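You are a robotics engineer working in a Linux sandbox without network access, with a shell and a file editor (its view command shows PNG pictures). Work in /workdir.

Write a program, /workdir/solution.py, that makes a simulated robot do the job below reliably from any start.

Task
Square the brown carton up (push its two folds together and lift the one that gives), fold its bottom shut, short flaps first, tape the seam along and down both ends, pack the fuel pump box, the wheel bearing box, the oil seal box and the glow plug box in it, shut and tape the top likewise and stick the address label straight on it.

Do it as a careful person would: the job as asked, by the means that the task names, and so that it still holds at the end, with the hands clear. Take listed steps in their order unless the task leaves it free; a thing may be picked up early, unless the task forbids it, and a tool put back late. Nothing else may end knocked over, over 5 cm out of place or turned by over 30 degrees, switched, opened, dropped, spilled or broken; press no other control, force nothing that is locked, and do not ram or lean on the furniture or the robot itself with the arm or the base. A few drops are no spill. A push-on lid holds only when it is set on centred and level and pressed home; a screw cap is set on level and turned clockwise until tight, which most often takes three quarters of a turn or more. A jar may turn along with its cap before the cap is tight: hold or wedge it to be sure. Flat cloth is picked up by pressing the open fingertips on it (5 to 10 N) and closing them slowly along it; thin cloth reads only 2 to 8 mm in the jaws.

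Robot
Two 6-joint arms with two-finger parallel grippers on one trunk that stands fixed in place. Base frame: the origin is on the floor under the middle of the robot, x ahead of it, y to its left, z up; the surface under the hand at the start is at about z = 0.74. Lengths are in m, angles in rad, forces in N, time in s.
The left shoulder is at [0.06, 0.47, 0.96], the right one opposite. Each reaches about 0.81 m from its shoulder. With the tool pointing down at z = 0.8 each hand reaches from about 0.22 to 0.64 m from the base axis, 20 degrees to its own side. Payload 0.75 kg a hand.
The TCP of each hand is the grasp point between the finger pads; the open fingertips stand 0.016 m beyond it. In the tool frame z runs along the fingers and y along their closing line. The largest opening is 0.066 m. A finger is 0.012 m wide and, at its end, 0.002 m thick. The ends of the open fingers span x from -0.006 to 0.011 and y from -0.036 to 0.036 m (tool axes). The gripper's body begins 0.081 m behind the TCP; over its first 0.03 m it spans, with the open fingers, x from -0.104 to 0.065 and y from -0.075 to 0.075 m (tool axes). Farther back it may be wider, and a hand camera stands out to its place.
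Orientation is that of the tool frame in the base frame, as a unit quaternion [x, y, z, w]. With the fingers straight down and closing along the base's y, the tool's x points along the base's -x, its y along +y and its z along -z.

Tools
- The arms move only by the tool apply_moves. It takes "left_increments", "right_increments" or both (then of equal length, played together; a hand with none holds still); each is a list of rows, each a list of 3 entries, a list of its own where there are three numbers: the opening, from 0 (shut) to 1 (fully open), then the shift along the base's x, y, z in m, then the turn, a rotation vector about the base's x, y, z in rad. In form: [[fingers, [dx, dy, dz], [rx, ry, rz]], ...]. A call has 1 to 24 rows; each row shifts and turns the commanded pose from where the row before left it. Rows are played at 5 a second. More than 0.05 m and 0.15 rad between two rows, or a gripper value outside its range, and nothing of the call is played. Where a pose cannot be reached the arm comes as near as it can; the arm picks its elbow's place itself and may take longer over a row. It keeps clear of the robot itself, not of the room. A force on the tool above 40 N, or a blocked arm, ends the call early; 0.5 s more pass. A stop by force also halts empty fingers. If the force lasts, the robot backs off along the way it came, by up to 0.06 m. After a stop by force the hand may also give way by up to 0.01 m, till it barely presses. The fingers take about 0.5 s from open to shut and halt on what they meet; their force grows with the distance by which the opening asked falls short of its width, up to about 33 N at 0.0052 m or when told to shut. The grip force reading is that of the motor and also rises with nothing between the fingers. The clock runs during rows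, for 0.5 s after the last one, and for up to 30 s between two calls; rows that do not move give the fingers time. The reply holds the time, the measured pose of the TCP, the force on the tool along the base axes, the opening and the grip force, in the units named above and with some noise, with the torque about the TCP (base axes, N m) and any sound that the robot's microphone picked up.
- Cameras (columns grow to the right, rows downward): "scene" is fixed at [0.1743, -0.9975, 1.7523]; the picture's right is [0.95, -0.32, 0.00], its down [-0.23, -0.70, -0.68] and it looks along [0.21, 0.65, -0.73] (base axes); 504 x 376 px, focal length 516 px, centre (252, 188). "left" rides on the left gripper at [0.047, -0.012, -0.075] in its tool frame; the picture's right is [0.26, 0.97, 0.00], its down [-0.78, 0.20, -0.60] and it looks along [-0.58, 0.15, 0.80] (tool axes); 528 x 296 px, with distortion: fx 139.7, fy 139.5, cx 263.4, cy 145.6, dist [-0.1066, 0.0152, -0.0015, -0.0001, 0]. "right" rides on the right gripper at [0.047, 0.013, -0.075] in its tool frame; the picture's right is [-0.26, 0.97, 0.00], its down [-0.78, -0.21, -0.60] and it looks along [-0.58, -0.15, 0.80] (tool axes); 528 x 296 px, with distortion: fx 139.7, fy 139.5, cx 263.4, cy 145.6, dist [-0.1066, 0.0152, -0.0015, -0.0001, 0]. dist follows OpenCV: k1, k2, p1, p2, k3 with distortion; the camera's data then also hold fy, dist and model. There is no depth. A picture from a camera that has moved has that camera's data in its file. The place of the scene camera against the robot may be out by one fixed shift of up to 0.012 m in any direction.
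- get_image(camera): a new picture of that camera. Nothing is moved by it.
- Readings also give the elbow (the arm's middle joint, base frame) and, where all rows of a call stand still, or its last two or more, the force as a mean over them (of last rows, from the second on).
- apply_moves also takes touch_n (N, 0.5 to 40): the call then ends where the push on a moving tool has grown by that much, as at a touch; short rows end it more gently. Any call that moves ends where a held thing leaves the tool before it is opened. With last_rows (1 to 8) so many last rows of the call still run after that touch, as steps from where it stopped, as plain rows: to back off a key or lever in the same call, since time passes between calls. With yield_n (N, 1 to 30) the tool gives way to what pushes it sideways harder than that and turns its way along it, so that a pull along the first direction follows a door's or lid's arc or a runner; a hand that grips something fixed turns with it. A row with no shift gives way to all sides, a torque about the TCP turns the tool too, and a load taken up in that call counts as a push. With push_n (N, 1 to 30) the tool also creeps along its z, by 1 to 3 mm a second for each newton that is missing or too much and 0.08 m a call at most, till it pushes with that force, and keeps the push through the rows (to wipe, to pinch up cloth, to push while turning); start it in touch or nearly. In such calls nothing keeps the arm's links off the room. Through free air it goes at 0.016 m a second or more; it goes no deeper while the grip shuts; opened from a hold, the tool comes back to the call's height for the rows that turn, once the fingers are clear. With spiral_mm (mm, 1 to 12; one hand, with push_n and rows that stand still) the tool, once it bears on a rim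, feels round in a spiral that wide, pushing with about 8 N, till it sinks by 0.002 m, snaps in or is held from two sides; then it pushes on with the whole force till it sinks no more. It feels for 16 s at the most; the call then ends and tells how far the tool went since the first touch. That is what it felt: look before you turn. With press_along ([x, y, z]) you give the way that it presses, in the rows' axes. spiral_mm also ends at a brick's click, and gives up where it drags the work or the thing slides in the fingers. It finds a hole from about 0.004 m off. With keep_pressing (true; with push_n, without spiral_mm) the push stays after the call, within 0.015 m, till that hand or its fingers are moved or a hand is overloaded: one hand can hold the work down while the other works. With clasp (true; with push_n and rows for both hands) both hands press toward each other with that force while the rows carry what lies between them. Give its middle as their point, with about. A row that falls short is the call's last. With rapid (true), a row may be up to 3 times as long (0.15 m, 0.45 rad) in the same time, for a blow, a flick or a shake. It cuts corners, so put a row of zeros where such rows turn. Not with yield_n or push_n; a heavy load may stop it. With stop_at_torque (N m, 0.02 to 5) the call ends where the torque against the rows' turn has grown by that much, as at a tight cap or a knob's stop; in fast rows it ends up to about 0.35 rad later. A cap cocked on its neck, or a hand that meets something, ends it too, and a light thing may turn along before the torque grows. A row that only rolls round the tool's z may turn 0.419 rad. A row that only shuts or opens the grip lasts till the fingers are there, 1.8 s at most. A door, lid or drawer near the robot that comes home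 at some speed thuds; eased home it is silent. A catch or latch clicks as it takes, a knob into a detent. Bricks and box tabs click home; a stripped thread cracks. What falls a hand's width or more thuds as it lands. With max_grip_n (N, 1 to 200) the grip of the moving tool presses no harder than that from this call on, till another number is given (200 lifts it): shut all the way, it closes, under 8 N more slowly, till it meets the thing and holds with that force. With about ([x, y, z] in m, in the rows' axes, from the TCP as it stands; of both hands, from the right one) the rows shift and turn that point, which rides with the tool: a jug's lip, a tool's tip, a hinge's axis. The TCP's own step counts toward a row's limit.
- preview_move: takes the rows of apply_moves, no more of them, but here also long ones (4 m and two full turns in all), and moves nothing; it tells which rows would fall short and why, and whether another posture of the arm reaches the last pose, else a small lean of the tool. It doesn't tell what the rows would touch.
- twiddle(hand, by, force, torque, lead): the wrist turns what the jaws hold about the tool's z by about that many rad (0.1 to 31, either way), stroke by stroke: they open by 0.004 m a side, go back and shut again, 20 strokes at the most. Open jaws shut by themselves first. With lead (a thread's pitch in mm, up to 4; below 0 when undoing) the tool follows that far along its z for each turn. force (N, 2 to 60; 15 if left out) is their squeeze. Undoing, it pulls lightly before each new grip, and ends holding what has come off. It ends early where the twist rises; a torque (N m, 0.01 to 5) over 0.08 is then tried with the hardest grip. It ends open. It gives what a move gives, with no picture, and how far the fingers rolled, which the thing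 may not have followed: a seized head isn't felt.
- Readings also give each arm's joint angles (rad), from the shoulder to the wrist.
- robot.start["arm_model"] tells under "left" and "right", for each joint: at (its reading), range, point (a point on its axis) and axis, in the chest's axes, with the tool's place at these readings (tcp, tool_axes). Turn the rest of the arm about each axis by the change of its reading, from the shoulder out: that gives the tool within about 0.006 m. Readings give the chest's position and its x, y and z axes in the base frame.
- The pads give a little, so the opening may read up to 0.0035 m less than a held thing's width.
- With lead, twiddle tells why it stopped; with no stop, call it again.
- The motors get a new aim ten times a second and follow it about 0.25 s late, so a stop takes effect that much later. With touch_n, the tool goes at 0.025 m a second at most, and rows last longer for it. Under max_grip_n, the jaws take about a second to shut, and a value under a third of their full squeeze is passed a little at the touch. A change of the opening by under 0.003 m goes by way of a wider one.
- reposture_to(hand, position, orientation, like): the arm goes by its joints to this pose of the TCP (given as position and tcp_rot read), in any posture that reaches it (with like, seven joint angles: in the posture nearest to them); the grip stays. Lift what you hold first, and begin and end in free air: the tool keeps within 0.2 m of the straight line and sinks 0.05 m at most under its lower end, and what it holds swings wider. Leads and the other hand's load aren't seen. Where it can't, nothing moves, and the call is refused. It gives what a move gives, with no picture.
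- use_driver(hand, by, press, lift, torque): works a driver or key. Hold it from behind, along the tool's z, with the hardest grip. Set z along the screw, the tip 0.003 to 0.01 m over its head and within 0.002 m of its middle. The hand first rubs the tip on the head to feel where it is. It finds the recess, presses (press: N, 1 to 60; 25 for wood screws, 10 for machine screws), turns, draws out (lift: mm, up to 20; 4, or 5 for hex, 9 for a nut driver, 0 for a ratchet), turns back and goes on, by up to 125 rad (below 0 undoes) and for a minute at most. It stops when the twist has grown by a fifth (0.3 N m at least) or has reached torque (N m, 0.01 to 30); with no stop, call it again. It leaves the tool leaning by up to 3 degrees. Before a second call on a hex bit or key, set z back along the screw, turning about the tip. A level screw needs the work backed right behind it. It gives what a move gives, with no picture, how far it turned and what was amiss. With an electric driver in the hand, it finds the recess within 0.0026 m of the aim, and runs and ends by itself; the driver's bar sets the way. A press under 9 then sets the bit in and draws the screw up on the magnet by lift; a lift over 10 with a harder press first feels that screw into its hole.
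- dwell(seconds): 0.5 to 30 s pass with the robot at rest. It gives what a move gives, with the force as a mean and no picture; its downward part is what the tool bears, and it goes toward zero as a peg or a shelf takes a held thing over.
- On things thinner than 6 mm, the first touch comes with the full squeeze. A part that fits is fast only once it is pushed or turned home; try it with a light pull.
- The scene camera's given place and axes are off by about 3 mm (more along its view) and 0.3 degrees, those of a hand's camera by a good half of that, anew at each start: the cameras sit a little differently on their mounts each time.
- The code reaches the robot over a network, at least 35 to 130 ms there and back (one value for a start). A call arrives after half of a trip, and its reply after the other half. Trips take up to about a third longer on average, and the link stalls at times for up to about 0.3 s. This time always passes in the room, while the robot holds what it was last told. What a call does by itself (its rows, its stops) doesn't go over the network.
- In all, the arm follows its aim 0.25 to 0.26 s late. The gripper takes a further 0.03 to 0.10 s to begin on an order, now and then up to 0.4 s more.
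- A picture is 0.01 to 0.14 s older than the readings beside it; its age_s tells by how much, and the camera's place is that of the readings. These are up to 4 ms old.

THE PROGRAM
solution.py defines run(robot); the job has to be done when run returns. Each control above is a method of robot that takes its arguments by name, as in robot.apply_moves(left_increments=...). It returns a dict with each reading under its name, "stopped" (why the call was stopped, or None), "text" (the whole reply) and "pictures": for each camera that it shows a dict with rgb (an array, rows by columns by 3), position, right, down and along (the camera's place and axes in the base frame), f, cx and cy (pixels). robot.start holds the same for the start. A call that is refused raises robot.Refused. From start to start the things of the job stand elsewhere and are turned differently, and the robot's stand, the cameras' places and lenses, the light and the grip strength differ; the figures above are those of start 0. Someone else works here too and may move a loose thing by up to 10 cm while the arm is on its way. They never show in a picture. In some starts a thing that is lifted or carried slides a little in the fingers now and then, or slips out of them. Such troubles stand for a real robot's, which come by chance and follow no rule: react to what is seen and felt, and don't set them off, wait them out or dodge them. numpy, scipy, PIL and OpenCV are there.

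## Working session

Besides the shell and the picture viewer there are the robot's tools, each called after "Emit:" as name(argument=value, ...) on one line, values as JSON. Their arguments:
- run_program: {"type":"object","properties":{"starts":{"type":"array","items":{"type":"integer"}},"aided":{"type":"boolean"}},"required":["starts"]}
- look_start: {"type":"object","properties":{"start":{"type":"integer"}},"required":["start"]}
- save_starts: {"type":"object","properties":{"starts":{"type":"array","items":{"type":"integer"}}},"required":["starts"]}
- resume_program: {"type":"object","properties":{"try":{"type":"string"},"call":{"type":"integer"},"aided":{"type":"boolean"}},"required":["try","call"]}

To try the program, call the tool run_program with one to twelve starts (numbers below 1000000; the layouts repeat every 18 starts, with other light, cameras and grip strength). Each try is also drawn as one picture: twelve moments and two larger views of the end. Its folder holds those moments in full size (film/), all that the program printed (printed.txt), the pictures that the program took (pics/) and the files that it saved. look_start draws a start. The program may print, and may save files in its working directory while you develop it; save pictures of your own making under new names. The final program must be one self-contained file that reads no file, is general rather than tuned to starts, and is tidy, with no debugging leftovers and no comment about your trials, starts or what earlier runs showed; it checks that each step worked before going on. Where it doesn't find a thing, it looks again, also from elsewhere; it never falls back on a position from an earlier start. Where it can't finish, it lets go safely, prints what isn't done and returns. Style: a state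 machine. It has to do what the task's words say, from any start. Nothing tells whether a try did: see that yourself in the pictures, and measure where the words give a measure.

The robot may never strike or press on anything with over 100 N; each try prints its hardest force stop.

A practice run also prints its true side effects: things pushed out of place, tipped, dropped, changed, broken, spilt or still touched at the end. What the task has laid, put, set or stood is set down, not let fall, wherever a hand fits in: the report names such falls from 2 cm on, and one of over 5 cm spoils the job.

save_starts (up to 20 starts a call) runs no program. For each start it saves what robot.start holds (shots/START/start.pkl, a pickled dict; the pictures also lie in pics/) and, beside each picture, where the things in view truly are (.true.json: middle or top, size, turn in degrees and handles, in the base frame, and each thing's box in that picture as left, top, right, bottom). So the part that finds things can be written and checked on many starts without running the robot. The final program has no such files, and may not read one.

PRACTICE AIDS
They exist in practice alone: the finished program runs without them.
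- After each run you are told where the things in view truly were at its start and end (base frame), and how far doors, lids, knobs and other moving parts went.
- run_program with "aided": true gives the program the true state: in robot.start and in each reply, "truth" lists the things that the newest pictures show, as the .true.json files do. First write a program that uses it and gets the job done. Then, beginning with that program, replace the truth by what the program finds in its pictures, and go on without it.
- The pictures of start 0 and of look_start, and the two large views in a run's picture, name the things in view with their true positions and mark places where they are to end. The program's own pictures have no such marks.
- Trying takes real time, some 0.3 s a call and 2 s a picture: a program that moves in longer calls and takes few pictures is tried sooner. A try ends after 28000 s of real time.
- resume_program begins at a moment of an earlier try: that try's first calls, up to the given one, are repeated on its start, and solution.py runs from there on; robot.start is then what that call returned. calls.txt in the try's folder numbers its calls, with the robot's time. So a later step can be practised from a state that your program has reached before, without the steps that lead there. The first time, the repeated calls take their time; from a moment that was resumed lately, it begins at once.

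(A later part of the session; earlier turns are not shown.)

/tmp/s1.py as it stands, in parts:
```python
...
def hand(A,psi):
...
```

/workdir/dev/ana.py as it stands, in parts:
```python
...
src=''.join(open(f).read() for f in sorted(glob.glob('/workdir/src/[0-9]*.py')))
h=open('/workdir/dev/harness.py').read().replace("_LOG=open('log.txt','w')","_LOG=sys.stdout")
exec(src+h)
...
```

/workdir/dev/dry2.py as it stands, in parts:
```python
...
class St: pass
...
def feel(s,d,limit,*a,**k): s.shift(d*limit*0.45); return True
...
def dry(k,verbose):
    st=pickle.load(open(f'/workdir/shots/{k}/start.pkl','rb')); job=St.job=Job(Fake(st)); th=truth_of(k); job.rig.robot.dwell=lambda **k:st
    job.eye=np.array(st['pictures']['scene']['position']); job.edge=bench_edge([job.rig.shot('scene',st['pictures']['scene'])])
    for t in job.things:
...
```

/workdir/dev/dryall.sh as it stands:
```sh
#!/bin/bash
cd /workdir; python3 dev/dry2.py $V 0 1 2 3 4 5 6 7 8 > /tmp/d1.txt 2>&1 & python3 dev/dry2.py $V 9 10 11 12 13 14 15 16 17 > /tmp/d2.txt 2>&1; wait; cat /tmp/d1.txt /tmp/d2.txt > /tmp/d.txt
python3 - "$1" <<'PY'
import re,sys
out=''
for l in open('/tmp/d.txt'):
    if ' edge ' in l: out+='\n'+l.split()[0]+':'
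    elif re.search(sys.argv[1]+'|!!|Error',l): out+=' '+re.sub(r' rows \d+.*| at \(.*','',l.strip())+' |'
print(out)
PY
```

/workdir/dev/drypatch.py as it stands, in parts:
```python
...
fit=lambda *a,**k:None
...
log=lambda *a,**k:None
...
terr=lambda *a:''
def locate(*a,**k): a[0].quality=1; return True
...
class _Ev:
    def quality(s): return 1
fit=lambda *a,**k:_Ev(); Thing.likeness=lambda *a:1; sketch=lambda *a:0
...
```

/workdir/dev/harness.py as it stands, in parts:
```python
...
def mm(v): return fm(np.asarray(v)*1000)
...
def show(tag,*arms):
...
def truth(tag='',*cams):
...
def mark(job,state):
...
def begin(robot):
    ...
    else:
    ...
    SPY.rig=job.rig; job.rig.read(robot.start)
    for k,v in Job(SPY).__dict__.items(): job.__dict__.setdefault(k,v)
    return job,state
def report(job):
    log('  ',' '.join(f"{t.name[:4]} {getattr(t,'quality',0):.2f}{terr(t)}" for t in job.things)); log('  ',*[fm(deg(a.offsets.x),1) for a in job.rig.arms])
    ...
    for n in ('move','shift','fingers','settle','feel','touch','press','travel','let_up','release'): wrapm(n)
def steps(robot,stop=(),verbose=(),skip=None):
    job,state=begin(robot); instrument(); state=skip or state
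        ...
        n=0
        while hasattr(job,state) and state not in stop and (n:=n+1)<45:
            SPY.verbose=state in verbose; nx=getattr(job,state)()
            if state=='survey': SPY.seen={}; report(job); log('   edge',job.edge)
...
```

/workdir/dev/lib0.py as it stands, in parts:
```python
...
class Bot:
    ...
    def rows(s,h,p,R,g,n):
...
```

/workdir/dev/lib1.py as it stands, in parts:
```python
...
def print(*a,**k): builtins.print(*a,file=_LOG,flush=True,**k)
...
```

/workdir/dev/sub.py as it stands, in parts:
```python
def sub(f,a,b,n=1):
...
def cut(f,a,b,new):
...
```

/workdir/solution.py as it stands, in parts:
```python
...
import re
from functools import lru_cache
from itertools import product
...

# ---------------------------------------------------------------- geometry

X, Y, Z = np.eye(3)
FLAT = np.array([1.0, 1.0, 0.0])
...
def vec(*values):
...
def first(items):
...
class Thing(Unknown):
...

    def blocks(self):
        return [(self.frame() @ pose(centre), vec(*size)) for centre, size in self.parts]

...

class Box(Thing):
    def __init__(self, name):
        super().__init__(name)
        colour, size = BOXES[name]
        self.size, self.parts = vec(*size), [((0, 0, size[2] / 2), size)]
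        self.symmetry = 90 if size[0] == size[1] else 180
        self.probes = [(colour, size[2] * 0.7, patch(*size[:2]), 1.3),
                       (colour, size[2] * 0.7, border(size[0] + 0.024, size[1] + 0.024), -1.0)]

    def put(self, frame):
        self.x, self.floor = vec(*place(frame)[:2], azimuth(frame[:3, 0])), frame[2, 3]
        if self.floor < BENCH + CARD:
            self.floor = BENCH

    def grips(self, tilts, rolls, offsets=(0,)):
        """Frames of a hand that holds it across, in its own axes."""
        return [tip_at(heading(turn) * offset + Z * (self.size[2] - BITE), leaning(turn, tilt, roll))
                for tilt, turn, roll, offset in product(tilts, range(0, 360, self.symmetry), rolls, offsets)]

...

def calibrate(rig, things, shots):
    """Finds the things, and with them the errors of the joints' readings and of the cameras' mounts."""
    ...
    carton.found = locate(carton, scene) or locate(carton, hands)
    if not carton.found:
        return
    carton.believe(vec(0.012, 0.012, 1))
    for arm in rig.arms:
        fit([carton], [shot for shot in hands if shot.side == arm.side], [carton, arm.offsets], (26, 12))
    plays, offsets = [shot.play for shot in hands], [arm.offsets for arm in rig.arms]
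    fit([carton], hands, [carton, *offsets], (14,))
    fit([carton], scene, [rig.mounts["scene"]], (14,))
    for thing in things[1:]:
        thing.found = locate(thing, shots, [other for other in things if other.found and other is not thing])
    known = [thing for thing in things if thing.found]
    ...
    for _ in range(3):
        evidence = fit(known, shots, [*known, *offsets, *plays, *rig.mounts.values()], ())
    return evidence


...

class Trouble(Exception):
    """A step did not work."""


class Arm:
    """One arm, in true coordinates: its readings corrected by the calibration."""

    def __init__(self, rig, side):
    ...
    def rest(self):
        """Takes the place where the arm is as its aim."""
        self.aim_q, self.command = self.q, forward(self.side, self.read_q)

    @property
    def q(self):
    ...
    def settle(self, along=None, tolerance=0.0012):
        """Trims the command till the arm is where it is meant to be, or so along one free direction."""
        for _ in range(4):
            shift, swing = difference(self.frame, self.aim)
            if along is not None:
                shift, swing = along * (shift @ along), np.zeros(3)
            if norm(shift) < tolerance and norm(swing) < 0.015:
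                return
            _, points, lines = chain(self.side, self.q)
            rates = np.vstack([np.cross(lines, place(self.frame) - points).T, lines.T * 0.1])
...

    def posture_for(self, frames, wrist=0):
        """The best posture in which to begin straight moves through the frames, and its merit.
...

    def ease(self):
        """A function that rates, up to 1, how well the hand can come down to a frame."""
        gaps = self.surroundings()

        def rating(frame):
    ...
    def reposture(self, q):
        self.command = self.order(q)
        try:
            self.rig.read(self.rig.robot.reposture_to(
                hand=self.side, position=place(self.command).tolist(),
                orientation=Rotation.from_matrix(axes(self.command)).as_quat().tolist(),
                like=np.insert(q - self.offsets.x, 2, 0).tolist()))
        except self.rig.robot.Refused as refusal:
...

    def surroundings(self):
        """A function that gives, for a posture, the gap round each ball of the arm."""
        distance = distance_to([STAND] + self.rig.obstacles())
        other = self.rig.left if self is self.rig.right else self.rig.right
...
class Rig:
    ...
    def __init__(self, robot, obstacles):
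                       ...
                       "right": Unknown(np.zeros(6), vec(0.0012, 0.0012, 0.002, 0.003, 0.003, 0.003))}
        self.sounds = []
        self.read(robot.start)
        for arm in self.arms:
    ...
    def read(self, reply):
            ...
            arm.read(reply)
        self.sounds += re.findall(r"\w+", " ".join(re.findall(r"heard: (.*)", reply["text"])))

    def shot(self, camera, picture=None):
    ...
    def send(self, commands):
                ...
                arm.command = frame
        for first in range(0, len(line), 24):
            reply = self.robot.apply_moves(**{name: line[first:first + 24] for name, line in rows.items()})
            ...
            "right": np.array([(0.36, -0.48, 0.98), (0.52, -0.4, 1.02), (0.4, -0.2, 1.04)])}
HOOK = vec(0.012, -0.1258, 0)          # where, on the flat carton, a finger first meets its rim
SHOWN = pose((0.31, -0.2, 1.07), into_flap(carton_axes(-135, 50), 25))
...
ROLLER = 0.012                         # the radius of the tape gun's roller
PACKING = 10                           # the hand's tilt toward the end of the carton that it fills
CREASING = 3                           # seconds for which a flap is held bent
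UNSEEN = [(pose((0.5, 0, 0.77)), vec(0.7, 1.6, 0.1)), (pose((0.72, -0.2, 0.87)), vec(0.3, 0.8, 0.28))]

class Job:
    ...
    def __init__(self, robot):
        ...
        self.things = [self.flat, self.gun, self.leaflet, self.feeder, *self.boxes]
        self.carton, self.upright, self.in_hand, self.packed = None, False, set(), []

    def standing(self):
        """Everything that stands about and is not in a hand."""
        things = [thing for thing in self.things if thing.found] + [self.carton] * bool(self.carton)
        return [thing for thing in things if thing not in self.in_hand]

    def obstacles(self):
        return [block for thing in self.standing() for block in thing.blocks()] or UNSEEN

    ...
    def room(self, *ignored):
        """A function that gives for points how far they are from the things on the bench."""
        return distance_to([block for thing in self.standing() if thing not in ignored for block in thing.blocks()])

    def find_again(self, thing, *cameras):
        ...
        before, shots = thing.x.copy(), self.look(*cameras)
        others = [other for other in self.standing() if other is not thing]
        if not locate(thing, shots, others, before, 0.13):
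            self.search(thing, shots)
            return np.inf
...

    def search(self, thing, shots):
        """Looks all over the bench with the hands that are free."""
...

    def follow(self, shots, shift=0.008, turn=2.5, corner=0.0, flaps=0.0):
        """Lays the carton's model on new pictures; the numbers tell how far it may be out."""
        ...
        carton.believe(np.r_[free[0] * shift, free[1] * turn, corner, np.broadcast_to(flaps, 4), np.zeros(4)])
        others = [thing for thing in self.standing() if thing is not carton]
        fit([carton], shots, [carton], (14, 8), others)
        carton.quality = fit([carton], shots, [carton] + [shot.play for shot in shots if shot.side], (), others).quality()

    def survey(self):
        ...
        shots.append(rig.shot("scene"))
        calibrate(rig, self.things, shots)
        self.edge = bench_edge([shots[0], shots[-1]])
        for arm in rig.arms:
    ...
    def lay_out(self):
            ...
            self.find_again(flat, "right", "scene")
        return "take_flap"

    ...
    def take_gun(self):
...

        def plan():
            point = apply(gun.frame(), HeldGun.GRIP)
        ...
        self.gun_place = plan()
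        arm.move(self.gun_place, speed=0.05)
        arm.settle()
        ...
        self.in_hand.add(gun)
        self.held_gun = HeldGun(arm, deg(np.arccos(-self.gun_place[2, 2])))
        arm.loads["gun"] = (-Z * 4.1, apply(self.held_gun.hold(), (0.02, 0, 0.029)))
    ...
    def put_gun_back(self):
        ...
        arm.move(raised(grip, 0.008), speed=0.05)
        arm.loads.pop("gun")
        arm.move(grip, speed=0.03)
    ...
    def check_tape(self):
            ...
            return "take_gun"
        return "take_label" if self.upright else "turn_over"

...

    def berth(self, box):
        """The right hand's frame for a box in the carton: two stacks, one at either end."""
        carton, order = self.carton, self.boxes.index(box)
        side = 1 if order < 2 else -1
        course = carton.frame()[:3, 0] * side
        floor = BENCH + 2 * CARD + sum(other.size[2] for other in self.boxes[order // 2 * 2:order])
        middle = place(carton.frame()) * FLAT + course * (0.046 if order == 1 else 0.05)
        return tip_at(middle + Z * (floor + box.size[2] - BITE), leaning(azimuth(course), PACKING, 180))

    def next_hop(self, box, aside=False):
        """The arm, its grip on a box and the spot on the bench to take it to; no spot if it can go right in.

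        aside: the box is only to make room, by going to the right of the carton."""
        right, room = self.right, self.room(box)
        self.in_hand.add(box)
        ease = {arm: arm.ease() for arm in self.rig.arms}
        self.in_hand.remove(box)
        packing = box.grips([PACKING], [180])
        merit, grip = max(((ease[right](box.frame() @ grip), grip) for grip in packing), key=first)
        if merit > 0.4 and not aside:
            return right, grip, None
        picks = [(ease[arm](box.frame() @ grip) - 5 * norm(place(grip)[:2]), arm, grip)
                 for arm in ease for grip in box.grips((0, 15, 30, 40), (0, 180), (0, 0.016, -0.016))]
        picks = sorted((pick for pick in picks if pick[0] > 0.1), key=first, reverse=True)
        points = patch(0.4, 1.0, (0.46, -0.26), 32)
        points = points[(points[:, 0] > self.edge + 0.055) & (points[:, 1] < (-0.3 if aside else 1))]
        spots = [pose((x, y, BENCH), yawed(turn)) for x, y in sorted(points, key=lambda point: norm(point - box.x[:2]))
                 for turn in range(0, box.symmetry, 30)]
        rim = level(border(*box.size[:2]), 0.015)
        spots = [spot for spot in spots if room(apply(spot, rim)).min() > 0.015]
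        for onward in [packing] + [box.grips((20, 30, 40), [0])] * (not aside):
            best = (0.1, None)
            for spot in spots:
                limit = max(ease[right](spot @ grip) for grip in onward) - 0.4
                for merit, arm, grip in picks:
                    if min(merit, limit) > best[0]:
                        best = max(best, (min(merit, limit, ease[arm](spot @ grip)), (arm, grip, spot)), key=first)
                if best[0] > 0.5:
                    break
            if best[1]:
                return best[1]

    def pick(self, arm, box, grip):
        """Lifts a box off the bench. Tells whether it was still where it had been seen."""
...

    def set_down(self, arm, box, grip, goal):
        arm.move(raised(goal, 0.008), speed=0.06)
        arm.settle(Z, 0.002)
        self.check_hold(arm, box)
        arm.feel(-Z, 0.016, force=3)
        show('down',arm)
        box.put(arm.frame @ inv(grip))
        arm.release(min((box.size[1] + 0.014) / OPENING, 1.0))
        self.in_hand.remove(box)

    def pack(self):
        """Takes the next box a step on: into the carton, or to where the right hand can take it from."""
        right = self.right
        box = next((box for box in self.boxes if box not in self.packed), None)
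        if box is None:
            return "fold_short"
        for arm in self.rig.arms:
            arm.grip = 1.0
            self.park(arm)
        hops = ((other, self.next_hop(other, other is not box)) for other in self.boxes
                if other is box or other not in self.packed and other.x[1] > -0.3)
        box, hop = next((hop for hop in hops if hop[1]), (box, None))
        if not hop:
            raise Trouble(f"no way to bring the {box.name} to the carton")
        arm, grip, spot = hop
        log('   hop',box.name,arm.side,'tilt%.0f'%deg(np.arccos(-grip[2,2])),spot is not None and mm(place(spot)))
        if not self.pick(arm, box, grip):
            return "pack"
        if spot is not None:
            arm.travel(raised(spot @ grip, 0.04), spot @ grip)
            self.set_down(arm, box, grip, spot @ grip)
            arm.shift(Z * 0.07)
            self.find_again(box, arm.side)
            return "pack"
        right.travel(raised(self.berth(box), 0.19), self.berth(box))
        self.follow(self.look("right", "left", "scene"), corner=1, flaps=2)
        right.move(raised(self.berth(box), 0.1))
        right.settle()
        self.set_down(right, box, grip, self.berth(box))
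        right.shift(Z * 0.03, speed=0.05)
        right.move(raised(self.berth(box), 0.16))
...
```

View /workdir/v/lay.png

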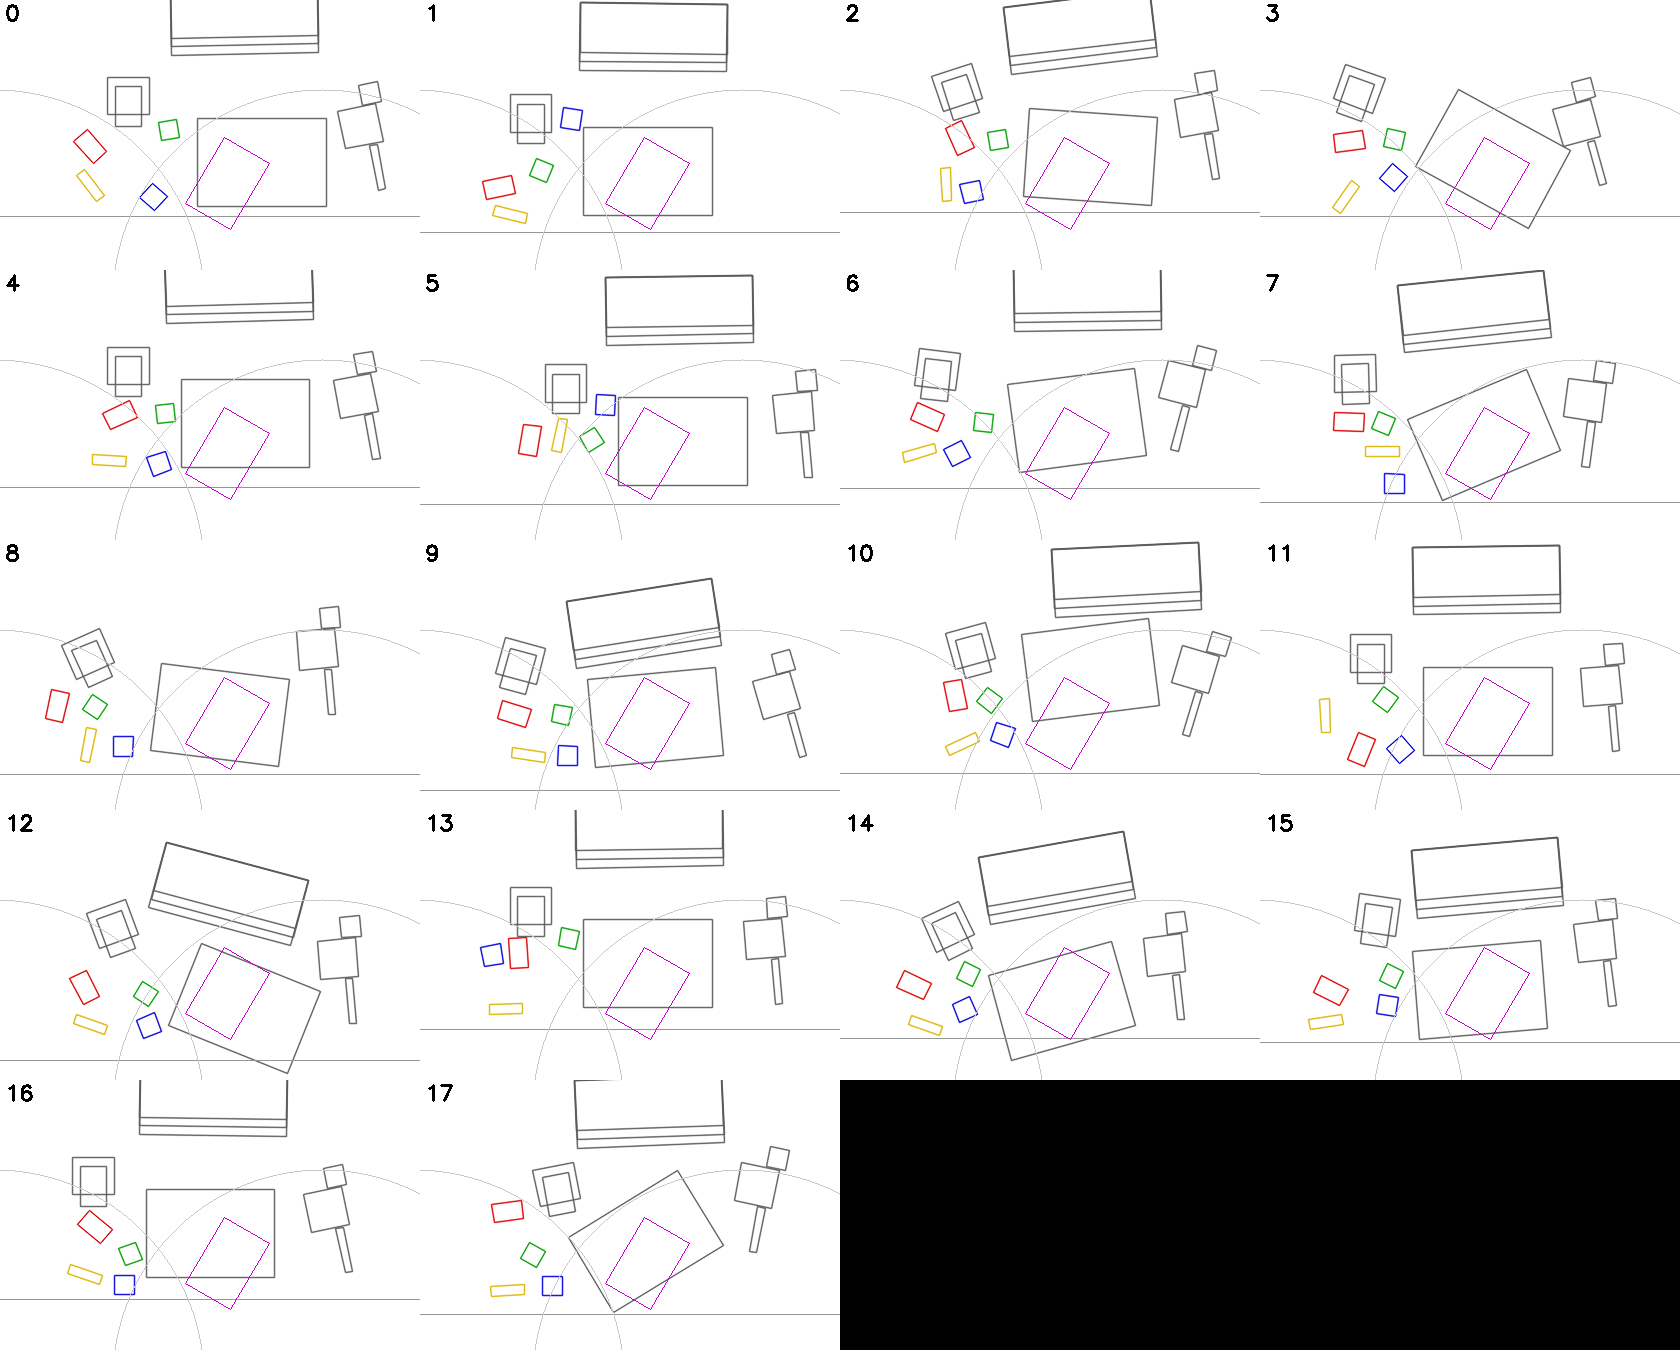

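```bash
cd /workdir && cp -r src /tmp/src_bak1 && cat > /tmp/e.py <<'E'
exec(open('/workdir/dev/sub.py').read())
import re,glob
# mark dev lines
for f in glob.glob('/workdir/src/6*.py'):
    L=open(f).read().split('\n')
    L=[l+' #DEV' if re.match(r'\s*(gunlog|truth|show|log|labellog)\(',l) and not l.endswith('#DEV') else l for l in L]
    open(f,'w').write('\n'.join(L))
sub('10','import re\n','import re\nfrom collections import Counter\n')
# boxes
cut('40','class Box(Thing):','    def put(self, frame):','''class Box(Thing):
    def __init__(self, name):
        super().__init__(name)
        self.lay(BOXES[name][1])

    def lay(self, size):
        """Sets the face on which it lies: its size along x, across the grip and upward."""
        colour = BOXES[self.name][0]
        self.size, self.parts = vec(*size), [((0, 0, size[2] / 2), size)]
        self.symmetry = 90 if size[0] == size[1] else 180
        self.probes = [(colour, size[2] * 0.7, patch(*size[:2]), 1.3),
                       (colour, size[2] * 0.7, border(size[0] + 0.024, size[1] + 0.024), -1.0)]

    def ways_to_lie(self):
        long, wide, high = BOXES[self.name][1]
        return [(long, wide, high), (high, wide, long)] + [(long, high, wide)] * (long > wide > high)

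''')
sub('40','''    def grips(self''','''    def top(self):
        return self.floor + self.size[2]

    def grips(self''')
sub('40','''def calibrate(''','''def locate_fallen(box, shots, others, floors):
    """Finds a box on whichever face, and on whichever of the floors, it has come to lie."""
    trials = []
    for size, box.floor in product(box.ways_to_lie(), floors):
        box.lay(size)
        locate(box, shots, others)
        trials.append((box.quality, size, box.floor, box.x.copy()))
        log('   fallen',box.name,size,box.floor,'%.2f'%box.quality,mm(box.x[:2]),box.x[2]) #DEV
    box.quality, size, box.floor, box.x = max(trials, key=first)
    box.lay(size)
    return box.quality > 0.33


def calibrate(''')
# motion
sub('50','''    def ease(self):
        """A function that rates, up to 1, how well the hand can come down to a frame."""
        gaps = self.surroundings()
''','''    def ease(self, thing):
        """A function that rates, up to 1, how well the hand can come down to a frame at a thing."""
        gaps = self.surroundings(thing)
''')
sub('50','''    def surroundings(self):''','''    def surroundings(self, *ignored):''')
sub('50','self.rig.obstacles())','self.rig.obstacles(*ignored))')
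sub('50','''        self.aim_q, self.command = self.q, forward(self.side, self.read_q)
''','''        self.aim_q, self.command = self.q, forward(self.side, self.read_q)
        self.loads.pop("press", None)
''')
cut('50','        self.command = self.order(q)\n        try:','    def surroundings','''        self.command = self.order(q)
        self.rig.call([self], self.rig.robot.reposture_to, hand=self.side, position=place(self.command).tolist(),
                      orientation=Rotation.from_matrix(axes(self.command)).as_quat().tolist(),
                      like=np.insert(q - self.offsets.x, 2, 0).tolist())

''')
cut('50','        for first in range(0, len(line), 24):',None,'''        for start in range(0, len(line), 24):
            self.call(commands, self.robot.apply_moves, **{name: line[start:start + 24] for name, line in rows.items()})

    def call(self, arms, control, **arguments):
        """Gives the robot an order that moves some arms, and checks that it was carried out in full."""
        try:
            reply = control(**arguments)
            self.read(reply)
            fault = reply["stopped"] or "out of reach" in reply["text"] and "out of reach"
        except self.robot.Refused as refusal:
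            fault = f"refused: {refusal}"
        if fault:
            for arm in arms:
                arm.rest()
            raise Trouble(f"a move was cut short ({fault})")

''')
sub('50','''    def posture_for(self''','''    def check_down(self, what):
        """Checks that a push has brought the hand as low as it was aimed."""
        log('   down?',self.side,what,mm(place(self.frame)-place(self.aim))) #DEV
        if place(self.frame)[2] - place(self.aim)[2] > 0.014:
            raise Trouble(f"{what} does not go down")

    def back_off(self):
        """Draws the hand back from wherever a step has left it. It keeps hold only of what it carries."""
        self.rest()
        if not len(self.cargo) or self.width < 0.0006:
            self.release(min(self.width / OPENING + 0.25, 1.0))
        back = Z * 0.03 if len(self.cargo) else -self.aim[:3, 2] * 0.03 + Z * 0.01
        for shift in (back, back, Z * 0.04):
            with suppress(Trouble):
                self.shift(shift, speed=0.06)
        self.reposture(self.aim_q)

    def posture_for(self''')
sub('10','from functools','from contextlib import suppress\nfrom functools')
sub('50','''        self.sounds = []
''','''        self.sounds = [] #DEV
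''')
sub('50','''reply["text"])))
''','''reply["text"]))) #DEV
''')
sub('10','import re\n','import re #DEV\n')
# job
sub('60','''        self.carton, self.upright, self.in_hand, self.packed = None, False, set(), []
''','''        self.carton, self.upright, self.in_hand, self.packed, self.seams = None, False, set(), [], 0
        self.visits, self.failed = Counter(), None
''')
sub('60','''    def standing(self):
        """Everything that stands about and is not in a hand."""''','''    def standing(self, *ignored):
        """Everything that stands about and is not in a hand."""''')
sub('60','if thing not in self.in_hand]','if thing not in self.in_hand and thing not in ignored]')
sub('60','''    def obstacles(self):
        return [block for thing in self.standing() for''','''    def obstacles(self, *ignored):
        return [block for thing in self.standing(*ignored) for''')
sub('60','''distance_to([block for thing in self.standing() if thing not in ignored for block in thing.blocks()])''','distance_to(self.obstacles(*ignored))')
sub('60','''        others = [other for other in self.standing() if other is not thing]
        if not locate(thing, shots, others, before''','''        if not locate(thing, shots, self.standing(thing), before''')
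cut('60','    def search(self, thing, shots):','    def follow(','''    def roam(self):
        """Pictures from all over the bench, by the hands that are free and at last by the scene camera."""
        for arm in (arm for arm in self.rig.arms if not arm.loads and not len(arm.cargo)):
            for where in LOOKOUTS[arm.side]:
                with suppress(Trouble):
                    arm.travel(pose(where, leaning(azimuth(where - SHOULDERS[arm.side]), 10)))
                    yield self.rig.shot(arm.side)
            self.park(arm)
        yield self.rig.shot("scene")

    def search(self, thing):
        for _ in range(2):
            if locate(thing, list(self.roam()), self.standing(thing)):
                thing.found = True
                return
        raise Trouble(f"the {thing.name} is not in sight")

    def drag(self, arm, thing, grip, goal):
        """Slides a thing over the bench with the fingertips pressed on its top."""
        arm.travel(raised(thing.frame() @ grip, 0.1), thing.frame() @ grip, goal @ grip)
        if not self.still_there(thing, arm.side, "scene"):
            return
        arm.move(raised(thing.frame() @ grip, 0.01))
        arm.settle()
        arm.touch(-Z, 0.025, f"the {thing.name}")
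        arm.press(-Z * 4 + unit(place(goal) - place(thing.frame()) + Z * 1e-9) * FLAT * 3)
        arm.move(raised(goal @ grip, place(arm.aim)[2] - place(goal @ grip)[2]), speed=0.05)
        arm.let_up(Z * 0.12)
        thing.put(goal)
        self.find_again(thing, arm.side, "scene")

''')
sub('60','self.search(thing, shots)','self.search(thing)')
sub('60','''        others = [thing for thing in self.standing() if thing is not carton]
        fit([carton], shots, [carton], (14, 8), others)
        carton.quality = fit([carton], shots, [carton] + [shot.play for shot in shots if shot.side], (), others).quality()
''','''        plays, others = [shot.play for shot in shots if shot.side], self.standing(carton)
        fit([carton], shots, [carton], (14, 8), others)
        carton.quality = fit([carton], shots, [carton, *plays], (), others).quality()
''')
sub('60','''        for arm in rig.arms:
            arm.aim_q = arm.q
''','''        for arm in rig.arms:
            arm.aim_q = arm.q
        for thing in self.things:
            if not thing.found:
                self.search(thing)
        self.left_end = max(thing.x[1] for thing in self.things)
''')
sub('60','''        calibrate(rig, self.things, shots)
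''','''        calibrate(rig, self.things, shots)
''')
sub('40','''    if not carton.found:
        return
''','''    if not carton.found:
        raise Trouble("the flat carton is not in sight")
''')
sub('40','''        evidence = fit(known, shots, [*known, *offsets, *plays, *rig.mounts.values()], ())
    return evidence
''','''        fit(known, shots, [*known, *offsets, *plays, *rig.mounts.values()], ())
''')
sub('50','class Trouble(Exception):\n    """A step did not work."""\n\n\n','')
sub('10','# ---------------------------------------------------------------- geometry\n','\nclass Trouble(Exception):\n    """A step did not work."""\n\n\n# ---------------------------------------------------------------- geometry\n')
cut('40','    def put(self, frame):\n        self.x, self.floor','    def top(self)','')
sub('40','''    def blocks(self):
        return [(self.frame() @ pose(centre)''','''    def put(self, frame):
        self.x = vec(*place(frame)[:2], azimuth(frame[:3, 0]))
        self.floor = frame[2, 3] if frame[2, 3] > BENCH + CARD else BENCH

    def blocks(self):
        return [(self.frame() @ pose(centre)''')
sub('60','HOOK = vec','HANDOVER = vec(0.36, 0.0)              # where both hands reach the bench\nHOOK = vec')
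cut('61','        for _ in range(4):\n            change = min(','        return "take_flap"','''        for _ in range(4):
            change = min(product(np.arange(-12, 25) * 0.005, np.arange(-4, 5) * 0.01, np.arange(-4, 5) * 3), key=cost)
            if not any(change):
                break
            arm.grip = 1.0
            self.drag(arm, flat, tip_at(Z * 0.0125, leaning(90, 0)), after(change))
''')
# gun
cut('63','        def plan():','        arm.move(self.gun_place, speed=0.05)','''        def grip(turn, slant):
            return pose(apply(gun.frame(), HeldGun.GRIP), leaning(gun.x[2] + turn, slant, 180))

        how = max(product((0, 5, -5, 10, -10), (42, 36, 30, 24)),
                  key=lambda how: min(arm.posture_for([raised(grip(*how), 0.12), grip(*how)], 1)[1], 1.18))
        arm.grip = 0.75
        arm.travel(raised(grip(*how), 0.1), grip(*how), wrist=1)
        if not self.still_there(gun, "right", "scene"):
            return "take_gun"
        arm.move(raised(grip(*how), 0.04))
        arm.settle()
        if not self.still_there(gun, "right", "scene"):
            return "take_gun"
        self.gun_place = grip(*how)
''')
sub('63','HeldGun(arm, deg(np.arccos(-self.gun_place[2, 2])))','HeldGun(arm, how[1])')
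sub('63','''        return "take_label" if self.upright''','''        self.seams += 1
        return "take_label" if self.upright''')
sub('63','arm.loads.pop("gun")','arm.loads.clear()')
# packing
cut('65','    def berth(self, box):','    def pick(self','''    def berth(self, box):
        """The right hand's frame for a box in the carton: two stacks, one at either end."""
        frame, order = self.carton.frame(), self.boxes.index(box)
        for side in (1, -1) if order < 2 else (-1, 1):
            course = frame[:3, 0] * side
            spot = pose((place(frame) + course * (0.046 if order == 1 else 0.05)) * FLAT, yawed(azimuth(course)))
            under = apply(spot, level(patch(*box.size[:2]), 0))
            floor = max([BENCH + 2 * CARD] + [other.top() for other in self.packed
                                              if distance_to(other.blocks())(under + Z * other.top()).min() < 0.001])
            if floor + box.size[2] < BRIM:
                return tip_at(place(spot) + Z * (floor + box.size[2] - BITE), leaning(azimuth(course), PACKING, 180))
        raise Trouble(f"no room for the {box.name} in the carton")

    def picks(self, box, frame, ease):
        """Merit, arm and grip for each way to lift a box from a place, the best first."""
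        standing = box.size[2] > box.size[0]
        grips = box.grips((35, 45, 55) if standing else (0, 15, 30, 40), (0, 180), [0] if standing else (0, 0.016, -0.016))
        picks = [(ease[arm](frame @ grip) - 5 * norm(place(grip)[:2]), arm, grip) for arm in ease for grip in grips]
        return sorted((pick for pick in picks if pick[0] > 0.1), key=first, reverse=True)

    def spots(self, box, keep_clear=()):
        """Free places on the bench for a box, the nearest first."""
        room, rim = self.room(box), level(border(max(box.size[0], box.size[2]), box.size[1]), 0.015)
        for point in sorted(patch(0.4, 1.1, (0.46, -0.21), 35), key=lambda point: norm(point - box.x[:2])):
            on_bench = point[0] > self.edge + 0.055 and point[1] < self.left_end
            if on_bench and all(norm(point - other) > 0.18 for other in keep_clear):
                spots = [pose((*point, BENCH), yawed(turn)) for turn in range(0, box.symmetry, 30)]
                yield from (spot for spot in spots if room(apply(spot, rim)).min() > 0.015)

    def next_hop(self, box, keep_clear=()):
        """The arm, its grip on a box and the box's next frame on the bench, or no frame if it can go right in.

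        keep_clear: the box is only to get away from these points."""
        right, ease = self.right, {arm: arm.ease(box) for arm in self.rig.arms}
        goals, turns = [box.grips([PACKING], [180]), box.grips((20, 30, 40), [0])], [np.eye(4)]
        merit, grip = max(((ease[right](box.frame() @ grip), grip) for grip in goals[0]), key=first)
        if box.size[2] > box.size[0]:
            goals, turns = [[]], [pose(Z * box.size[0] / 2, spin(Y * rad(angle))) @ pose(Z * -box.size[2] / 2)
                                  for angle in (90, -90)]
        elif keep_clear:
            goals = [[]]
        elif merit > 0.4:
            return right, grip, None
        picks = self.picks(box, box.frame(), ease)
        for onward in goals * bool(picks):
            best = (0.1, None)
            for spot in self.spots(box, keep_clear):
                limit = max((ease[right](spot @ grip) for grip in onward), default=1) - 0.4
                for (merit, arm, grip), turn in product(picks, turns):
                    if min(merit, limit) > best[0]:
                        hop = min(merit, limit, ease[arm](spot @ turn @ grip)), (arm, grip, spot @ turn)
                        best = max(best, hop, key=first)
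                if best[0] > 0.5:
                    break
            if best[1]:
                return best[1]

    def draw_near(self, box):
        """Drags a box that no hand can lift to where one can. Tells whether there was a way to."""
        room, ease = self.room(box), {arm: arm.ease(box) for arm in self.rig.arms}
        if self.picks(box, box.frame(), ease):
            return False
        start, rim = box.frame(), apply(box.frame(), level(border(*box.size[:2]), 0.015))
        touches = [(arm, tip_at(Z * box.size[2], leaning(azimuth(place(start) - SHOULDERS[arm.side]) - box.x[2] + turn, tilt)))
                   for arm in ease for turn in (0, 25, -25) for tilt in (15, 30, 45)]
        for way in (heading(toward) * length for length in np.arange(0.04, 0.2, 0.02) for toward in range(0, 360, 30)):
            goal = shifted(start, way)
            free = min(room(rim + way * share).min() for share in np.linspace(0.1, 1, 10)) > 0.008
            if free and goal[0, 3] > self.edge + 0.055 and any(pick[0] > 0.5 for pick in self.picks(box, goal, ease)):
                merit, arm, grip = max(((min(ease[arm](start @ grip), ease[arm](goal @ grip)), arm, grip)
                                        for arm, grip in touches), key=first)
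                if merit > 0.3:
                    log('   drag',box.name,arm.side,mm(way),'tilt%.0f'%deg(np.arccos(-grip[2,2]))) #DEV
                    arm.grip = 0.3
                    self.drag(arm, box, grip, goal)
                    return True
        return False

''')
cut('65','    def set_down(self',None,'''    def set_down(self, arm, box, grip, goal):
        arm.move(raised(goal, 0.008), speed=0.06)
        arm.settle(Z, 0.002)
        self.check_hold(arm, box)
        arm.feel(-Z, 0.016, force=3)
        frame = arm.frame @ inv(grip)
        if frame[2, 2] < 0.5:
            frame = pose(apply(frame, Z * box.size[2] / 2) * FLAT, yawed(azimuth(frame[:3, 1]) - 90))
            box.lay(box.size[::-1])
        box.put(frame)
        arm.release(min((box.size[1] + 0.014) / OPENING, 1.0))
        self.in_hand.remove(box)

    def pack(self):
        """Takes the next box a step on: into the carton, or to where the right hand can take it from."""
        waiting = [box for box in self.boxes if box not in self.packed]
        if not waiting:
            return "fold_short"
        for arm in self.rig.arms:
            arm.grip = 1.0
            self.park(arm)
        box, hop, busy = waiting[0], self.next_hop(waiting[0]), [waiting[0].x[:2], HANDOVER]
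        if not hop and self.draw_near(box):
            return "pack"
        for gap, other in sorted(((norm(other.x[:2] - busy, axis=1).min(), other) for other in waiting[1:]), key=first):
            if not hop and gap < 0.16:
                box, hop = other, self.next_hop(other, busy)
        if not hop:
            raise Trouble(f"no way to bring the {waiting[0].name} to the carton")
        arm, grip, spot = hop
        log('   hop',box.name,arm.side,'tilt%.0f'%deg(np.arccos(-grip[2,2])),spot is not None and mm(place(spot))) #DEV
        if not self.pick(arm, box, grip):
            return "pack"
        if spot is None:
            self.stow(box, grip)
        else:
            arm.travel(raised(spot @ grip, 0.04), spot @ grip)
            self.set_down(arm, box, grip, spot @ grip)
            arm.shift(Z * 0.07)
            self.find_again(box, arm.side)
        return "pack"

    def stow(self, box, grip):
        right = self.right
        right.travel(raised(self.berth(box), 0.19), self.berth(box))
        self.follow(self.look("right", "left", "scene"), corner=1, flaps=2)
        right.move(raised(self.berth(box), 0.1))
        right.settle()
        self.set_down(right, box, grip, self.berth(box))
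        right.shift(Z * 0.03, speed=0.05)
        right.move(raised(self.berth(box), 0.16))
        shots = self.look("right")
        self.follow(shots + self.look("scene"), corner=1, flaps=2)
        if not locate(box, shots, [self.carton], box.x, 0.03):
            self.in_hand.add(box)
            raise Trouble(f"the {box.name} is not seen in its place in the carton")
        log('   packed',box.name,terr(box),'%.2f'%box.quality,mm(apply(inv(self.carton.frame()),place(box.frame())))) #DEV
        self.packed.append(box)

    def find_fallen(self, box):
        """Finds a box that is not where it was meant to be: on the bench, or else in the carton."""
        shots, others = list(self.roam()), self.standing(box)
        if not locate_fallen(box, shots, others, [BENCH] + [other.top() for other in self.packed]):
            raise Trouble(f"the {box.name} is not in sight")
        inside = (np.abs(apply(inv(self.carton.frame()), place(box.frame()))[:2]) < (LENGTH / 2, WIDTH / 2)).all()
        if inside and box.top() < BRIM:
            self.packed.append(box)
        self.in_hand.remove(box)

''')
sub('60','PACKING = 10 ','BRIM = BENCH + 2 * HINGES[NEAR]        # nothing in the carton may stand higher\nPACKING = 10 ')
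open('/workdir/src/67_recover.py','w').write('''    # -------- when a step fails

    def recover(self):
        """Frees the hands, finds out where things are now and names the step to go on with."""
        right = self.right
        if self.failed == "lift" and right.width > 0.0006:
            self.lower(right)
        for arm in self.rig.arms:
            arm.back_off()
        if len(right.cargo) and self.gun in self.in_hand:
            self.park(self.left)
            return "put_gun_back"
        if len(right.cargo) and self.carton and self.carton.hanging:
            if self.failed == "square_up":
                right.travel(SHOWN)
            return self.failed
        if len(self.left.cargo) and self.failed == "lay_label" and self.visits["lay_label"] % 2:
            return "lay_label"
        for arm in self.rig.arms:
            if len(arm.cargo):
                self.lower(arm)
            self.park(arm)
        if self.failed == "survey":
            return "survey"
        if not self.carton or self.carton.hanging and self.failed != "stand_up":
            self.carton = None
            self.search(self.flat)
            return "lay_out"
        self.find_carton()
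        for box in self.in_hand.intersection(self.boxes):
            self.find_fallen(box)
        if self.gun in self.in_hand:
            self.search(self.gun)
            self.in_hand.remove(self.gun)
        return RESUME.get(self.failed, self.failed)

    def find_carton(self):
        carton = self.carton
        if carton.hanging:
            frame, carton.hanging = carton.frame(), False
            carton.put(pose(place(frame) * FLAT + Z * (BENCH + HINGES[LEFT] + FLAP), yawed(azimuth(frame[:3, 0]))))
        shots = list(self.roam())
        bent = carton.flaps[UPPER] > 70
        if self.failed in ("fold_long", "shut", "take_gun"):
            carton.flaps[UPPER, bent] = 55
        self.follow(shots, shift=0.025, turn=10, corner=2, flaps=20)
        self.follow(shots, corner=1.5, flaps=6)

    def lower(self, arm):
        """Sets down what a hand holds on whatever is under it, and lets go."""
        with suppress(Trouble):
            arm.feel(-Z, 0.35, force=4, step=0.005)
        arm.release(min(arm.width / OPENING + 0.3, 1.0))
        arm.back_off()

    def give_up(self):
        for arm in self.rig.arms:
            with suppress(Trouble):
                arm.back_off()
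                if len(arm.cargo):
                    self.lower(arm)
                self.park(arm)
        steps = {"square the carton up": self.carton and not self.carton.hanging,
                 "fold and tape its bottom": self.seams > 0,
                 **{f"pack the {box.name}": box in self.packed for box in self.boxes},
                 "fold and tape its top": self.seams > 1, "stick the label straight on it": False}
        print("Not done:", ", ".join(step for step, done in steps.items() if not done))
        return "done"

    def advance(self, state):
        """Runs one state and names the next."""
        self.visits[state] += 1
        if self.visits[state] > VISITS.get(state, 6):
            return "give_up"
        try:
            return getattr(self, state)()
        except Trouble as trouble:
            print(f"{state}: {trouble}")
            log('TROUBLE',state,trouble); show('',*self.rig.arms); truth('trouble','scene','left','right') #DEV
            self.failed = self.failed if state == "recover" else state
            return "recover"


def run(robot):
    job, state = Job(robot), "survey"
    while state != "done":
        state = job.advance(state)
''')
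sub('60','UNSEEN = [','''VISITS = {"survey": 2, "pack": 40, "take_gun": 12, "recover": 10}        # how often a state may come up; else 6
RESUME = {"stand_up": "fold_short", "shut": "fold_long", "take_gun": "fold_long", "tape": "check_tape",
          "put_gun_back": "check_tape", "lay_label": "take_label", "press_label": "check_label"}
UNSEEN = [''')
sub('/workdir/dev/harness.py','''        while hasattr(job,state) and state not in stop and (n:=n+1)<45:
            SPY.verbose=state in verbose; nx=getattr(job,state)()''','''        while state!='done' and state not in stop and (n:=n+1)<limit:
            SPY.verbose=state in verbose; nx=job.advance(state)
            if nx=='recover' and not go_on: mark(job,nx); break''')
sub('/workdir/dev/harness.py','def steps(robot,stop=(),verbose=(),skip=None):','def steps(robot,stop=(),verbose=(),skip=None,go_on=True,limit=200):')
sub('/workdir/dev/harness.py','''    for k,v in Job(SPY).__dict__.items(): job.__dict__.setdefault(k,v)
''','''    for k,v in Job(SPY).__dict__.items(): job.__dict__.setdefault(k,v)
    job.__dict__.setdefault('left_end',0.2)
''')
E
python3 /tmp/e.py && cat > dev/final.sh <<'E'
#!/bin/bash
# builds the self-contained program
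cd /workdir; cat src/[0-9]*.py | grep -v '#DEV$' > solution.py; python3 -m py_compile solution.py; rm -f dev/resume.txt
grep -nE '\b(log|show|truth|gunlog|labellog|terr|mm|sketch|SPY)\(' solution.py; wc -l solution.py; awk 'length>120{print FILENAME": "FNR": "length}' solution.py
E
chmod +x dev/final.sh; dev/final.sh; python3 -m pyflakes solution.py 2>&1 | head
sed -i 's/job.edge=bench_edge/job.left_end=0.2; job.edge=bench_edge/' dev/dry2.py
cat >> dev/drypatch.py <<'E'
_sd=Rig.play
def _pl(s,j):
    if St.state=='spread':
        for a in j: a.fakew=0.0024
    _sd(s,j)
Rig.play=_pl
Arm.check_down=lambda *a:None
_dr=Job.drag
def _drag(s,arm,t,grip,goal):
    if t is not s.flat: s.target=t; St.hops=getattr(St,'hops','')+f' DRAG {t.name.split()[1][:4]}:{arm.side[0]}{deg(np.arccos(-grip[2,2])):.0f}'
    return _dr(s,arm,t,grip,goal)
Job.drag=_drag
def _spread(s,f=Job.spread):
    r=f(s); s.carton.flaps[UPPER,LEFT]=-18; s.carton.flaps[UPPER,RIGHT]=-23; return r
Job.spread=_spread
E
time dev/dryall.sh "hops|pack|spread|shut|take_gun" | cut -c1-600
```

```text
2201 solution.py
solution.py: 647: 123
solution.py: 649: 121
solution.py: 1480: 125
solution.py: 1536: 122
solution.py: 1798: 125
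solution.py: 1872: 123
solution.py: 1919: 127
python3.13: No module named pyflakes
 hops  pump:l0 pump:r40 pump:r10 bear:r10 seal:r30 seal:r10 plug:l0 plug:r10 cpu 25 |
0: take_gun: lee 1.00 0.45 arms 106 stand 85 tape -2 rep 0 | pack: lee 0.43 0.92 arms 247 stand 85 whee 1 rep 0 | pack: lee 0.74 0.27 arms 109 stand 69 whee 1 rep 0 | take_gun: lee 1.00 0.47 arms 131 stand 85 tape -2 rep 0 |
1: take_gun: lee 1.00 0.37 arms 104 stand 85 tape -2 rep 0 | !! pack: no way to bring the wheel bearing box to the carton line 2004 | hops  pump:l0 pump:r10 seal:l15 pump:l30 pump:r40 pump:r10 bear:r30 bear:r10 seal:l30 seal:r10 plug:l0 plug:r10 cpu 25 |
2: take_gun: lee 1.00 0.41 arms 105 stand 85 tape -2 rep 0 | pack: lee 0.28 0.92 arms 247 stand 85 addr 3 rep 0 | pack: lee 0.45 0.27 arms 108 stand 85 whee 8 rep 0 | take_gun: lee 1.00 0.41 arms 130 stand 85 tape -2 rep 0 | hops  pump:l0 pump:r10 bear:r15 bear:r10 seal:l40 seal:r10 plug:l0 plug:r10 cpu 25 |
3: take_gun: lee 1.00 0.32 arms 92 stand 85 tape -2 rep 0 | pack: lee 0.32 0.92 arms 247 stand 85 whee 3 rep 0 | pack: lee 0.46 0.25 arms 86 stand 75 whee 4 rep 0 | take_gun: lee 1.00 0.32 arms 121 stand 85 tape -2 rep 0 | hops  pump:l15 pump:r30 pump:r10 bear:r10 seal:r15 seal:r10 plug:l0 plug:r10 cpu 14 |
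4: take_gun: lee 1.00 0.45 arms 104 stand 85 tape -2 rep 0 | pack: lee 0.22 0.74 arms 245 stand 85 addr 6 rep 0 | pack: lee 0.38 0.21 arms 161 stand 85 oil  6 rep 0 | take_gun: lee 1.00 0.45 arms 128 stand 85 tape -2 rep 0 |
5: take_gun: lee 1.00 0.49 arms 107 stand 74 tape -2 rep 0 | !! pack: no free way for the right arm line 2012 | hops  pump:l0 pump:r10 bear:r15 pump:l30 pump:r10 bear:r40 bear:r10 seal:l40 seal:r10 plug:l0 plug:r10 cpu 27 |
6: take_gun: lee 1.00 0.22 arms 107 stand 85 tape -2 rep 0 | pack: lee 0.29 0.92 arms 247 stand 67 addr 6 rep 0 | take_gun: lee 1.00 0.27 arms 129 stand 85 tape -5 rep 0 | hops  pump:l30 pump:r10 bear:r10 seal:l15 seal:r10 plug:l0 plug:r10 cpu 16 |
7: take_gun: lee 1.00 0.25 arms 90 stand 85 tape -5 rep 0 | pack: lee 0.31 0.74 arms 246 stand 85 addr 6 rep 0 | take_gun: lee 1.00 0.25 arms 130 stand 71 tape -5 rep 0 | hops  pump:l15 pump:r10 bear:l0 bear:r10 seal:l15 seal:r10 plug:l0 plug:r10 cpu 11 |
8: take_gun: lee 1.00 0.26 arms 96 stand 85 tape -2 rep 0 | pack: lee 0.43 0.92 arms 246 stand 76 whee 7 rep 0 | pack: lee 0.70 0.29 arms 93 stand 56 whee 7 rep 0 | take_gun: lee 1.00 0.26 arms 124 stand 71 tape -2 rep 0 | hops  pump:l30 pump:r30 pump:r10 bear:r10 seal:l15 seal:r10 plug:l0 plug:r10 cpu 22 |
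9: take_gun: lee 1.00 0.49 arms 108 stand 50 tape -2 rep 0 | pack: lee 0.38 0.92 arms 203 stand 85 oil  6 rep 0 | pack: lee 0.57 0.22 arms 217 stand 85 oil  6 rep 0 | take_gun: lee 1.00 0.60 arms 135 stand 50 tape -2 rep 0 | hops  pump:l0 pump:r40 pump:r10 bear:r10 seal:l15 seal:r10 plug:l0 plug:r10 cpu 19 |
10: take_gun: lee 1.00 0.21 arms 96 stand 85 tape -5 rep 0 | pack: lee 0.35 0.89 arms 252 stand 85 addr 5 rep 0 | take_gun: lee 1.00 0.21 arms 132 stand 68 tape -5 rep 0 | hops  pump:l0 pump:r10 bear:r10 seal:l15 seal:r10 plug:l0 plug:r10 cpu 16 |
11: take_gun: lee 1.00 0.33 arms 103 stand 65 tape -2 rep 0 | pack: lee 0.51 0.74 arms 309 stand 80 addr 8 rep 0 | take_gun: lee 1.00 0.33 arms 125 stand 65 tape -2 rep 0 | hops  pump:l30 pump:r10 bear:r10 seal:l0 seal:r10 plug:l0 plug:r10 cpu 17 |
12: take_gun: lee 1.00 0.32 arms 118 stand 57 tape -2 rep 0 | take_gun: lee 1.00 0.32 arms 124 stand 43 tape -2 rep 0 | hops  pump:l30 pump:r10 bear:l0 bear:r10 seal:l30 seal:r10 plug:l0 plug:r10 cpu 19 |
13: take_gun: lee 1.00 0.31 arms 103 stand 85 tape -2 rep 0 | pack: lee 0.48 0.92 arms 247 stand 83 addr -0 rep 0 | take_gun: lee 1.00 0.31 arms 124 stand 83 tape -2 rep 0 | hops  pump:l0 pump:r10 bear:l0 bear:r10 seal:l30 seal:r10 plug:l0 plug:r10 cpu 12 |
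14: take_gun: lee 1.00 0.33 arms 90 stand 71 tape -3 rep 0 | pack: lee 0.39 0.93 arms 178 stand 74 whee 4 rep 0 | pack: lee 0.53 0.31 arms 113 stand 47 whee 5 rep 0 | take_gun: lee 1.00 0.24 arms 121 stand 69 tape -2 rep 0 | hops  pump:l0 pump:r10 bear:l0 bear:r10 seal:l0 seal:r10 plug:l0 plug:r10 cpu 15 |
15: take_gun: lee 1.00 0.30 arms 99 stand 85 tape -2 rep 0 | pack: lee 0.39 0.93 arms 178 stand 74 whee 4 rep 0 | pack: lee 0.53 0.31 arms 113 stand 47 whee 4 rep 0 | take_gun: lee 1.00 0.30 arms 123 stand 71 tape -2 rep 0 | hops  pump:l15 pump:r15 pump:r10 bear:r30 bear:r10 seal:l0 seal:r10 plug:l0 plug:r10 cpu 30 |
16: take_gun: lee 1.00 0.33 arms 97 stand 85 tape -2 rep 0 | pack: lee 0.41 0.93 arms 169 stand 53 addr 7 rep 0 | pack: lee 1.00 0.24 arms 253 stand 73 oil  6 rep 0 | take_gun: lee 1.00 0.33 arms 123 stand 83 tape -2 rep 0 | hops  pump:l0 pump:r10 bear:l0 bear:r10 seal:l0 seal:r10 plug:l0 plug:r10 cpu 14 |
17: take_gun: lee 1.00 0.24 arms 106 stand 85 tape -2 rep 0 | take_gun: lee 1.00 0.29 arms 125 stand 71 tape -3 rep 0 |
real	3m47.896s
user	7m12.815s
sys	0m0.359s
```

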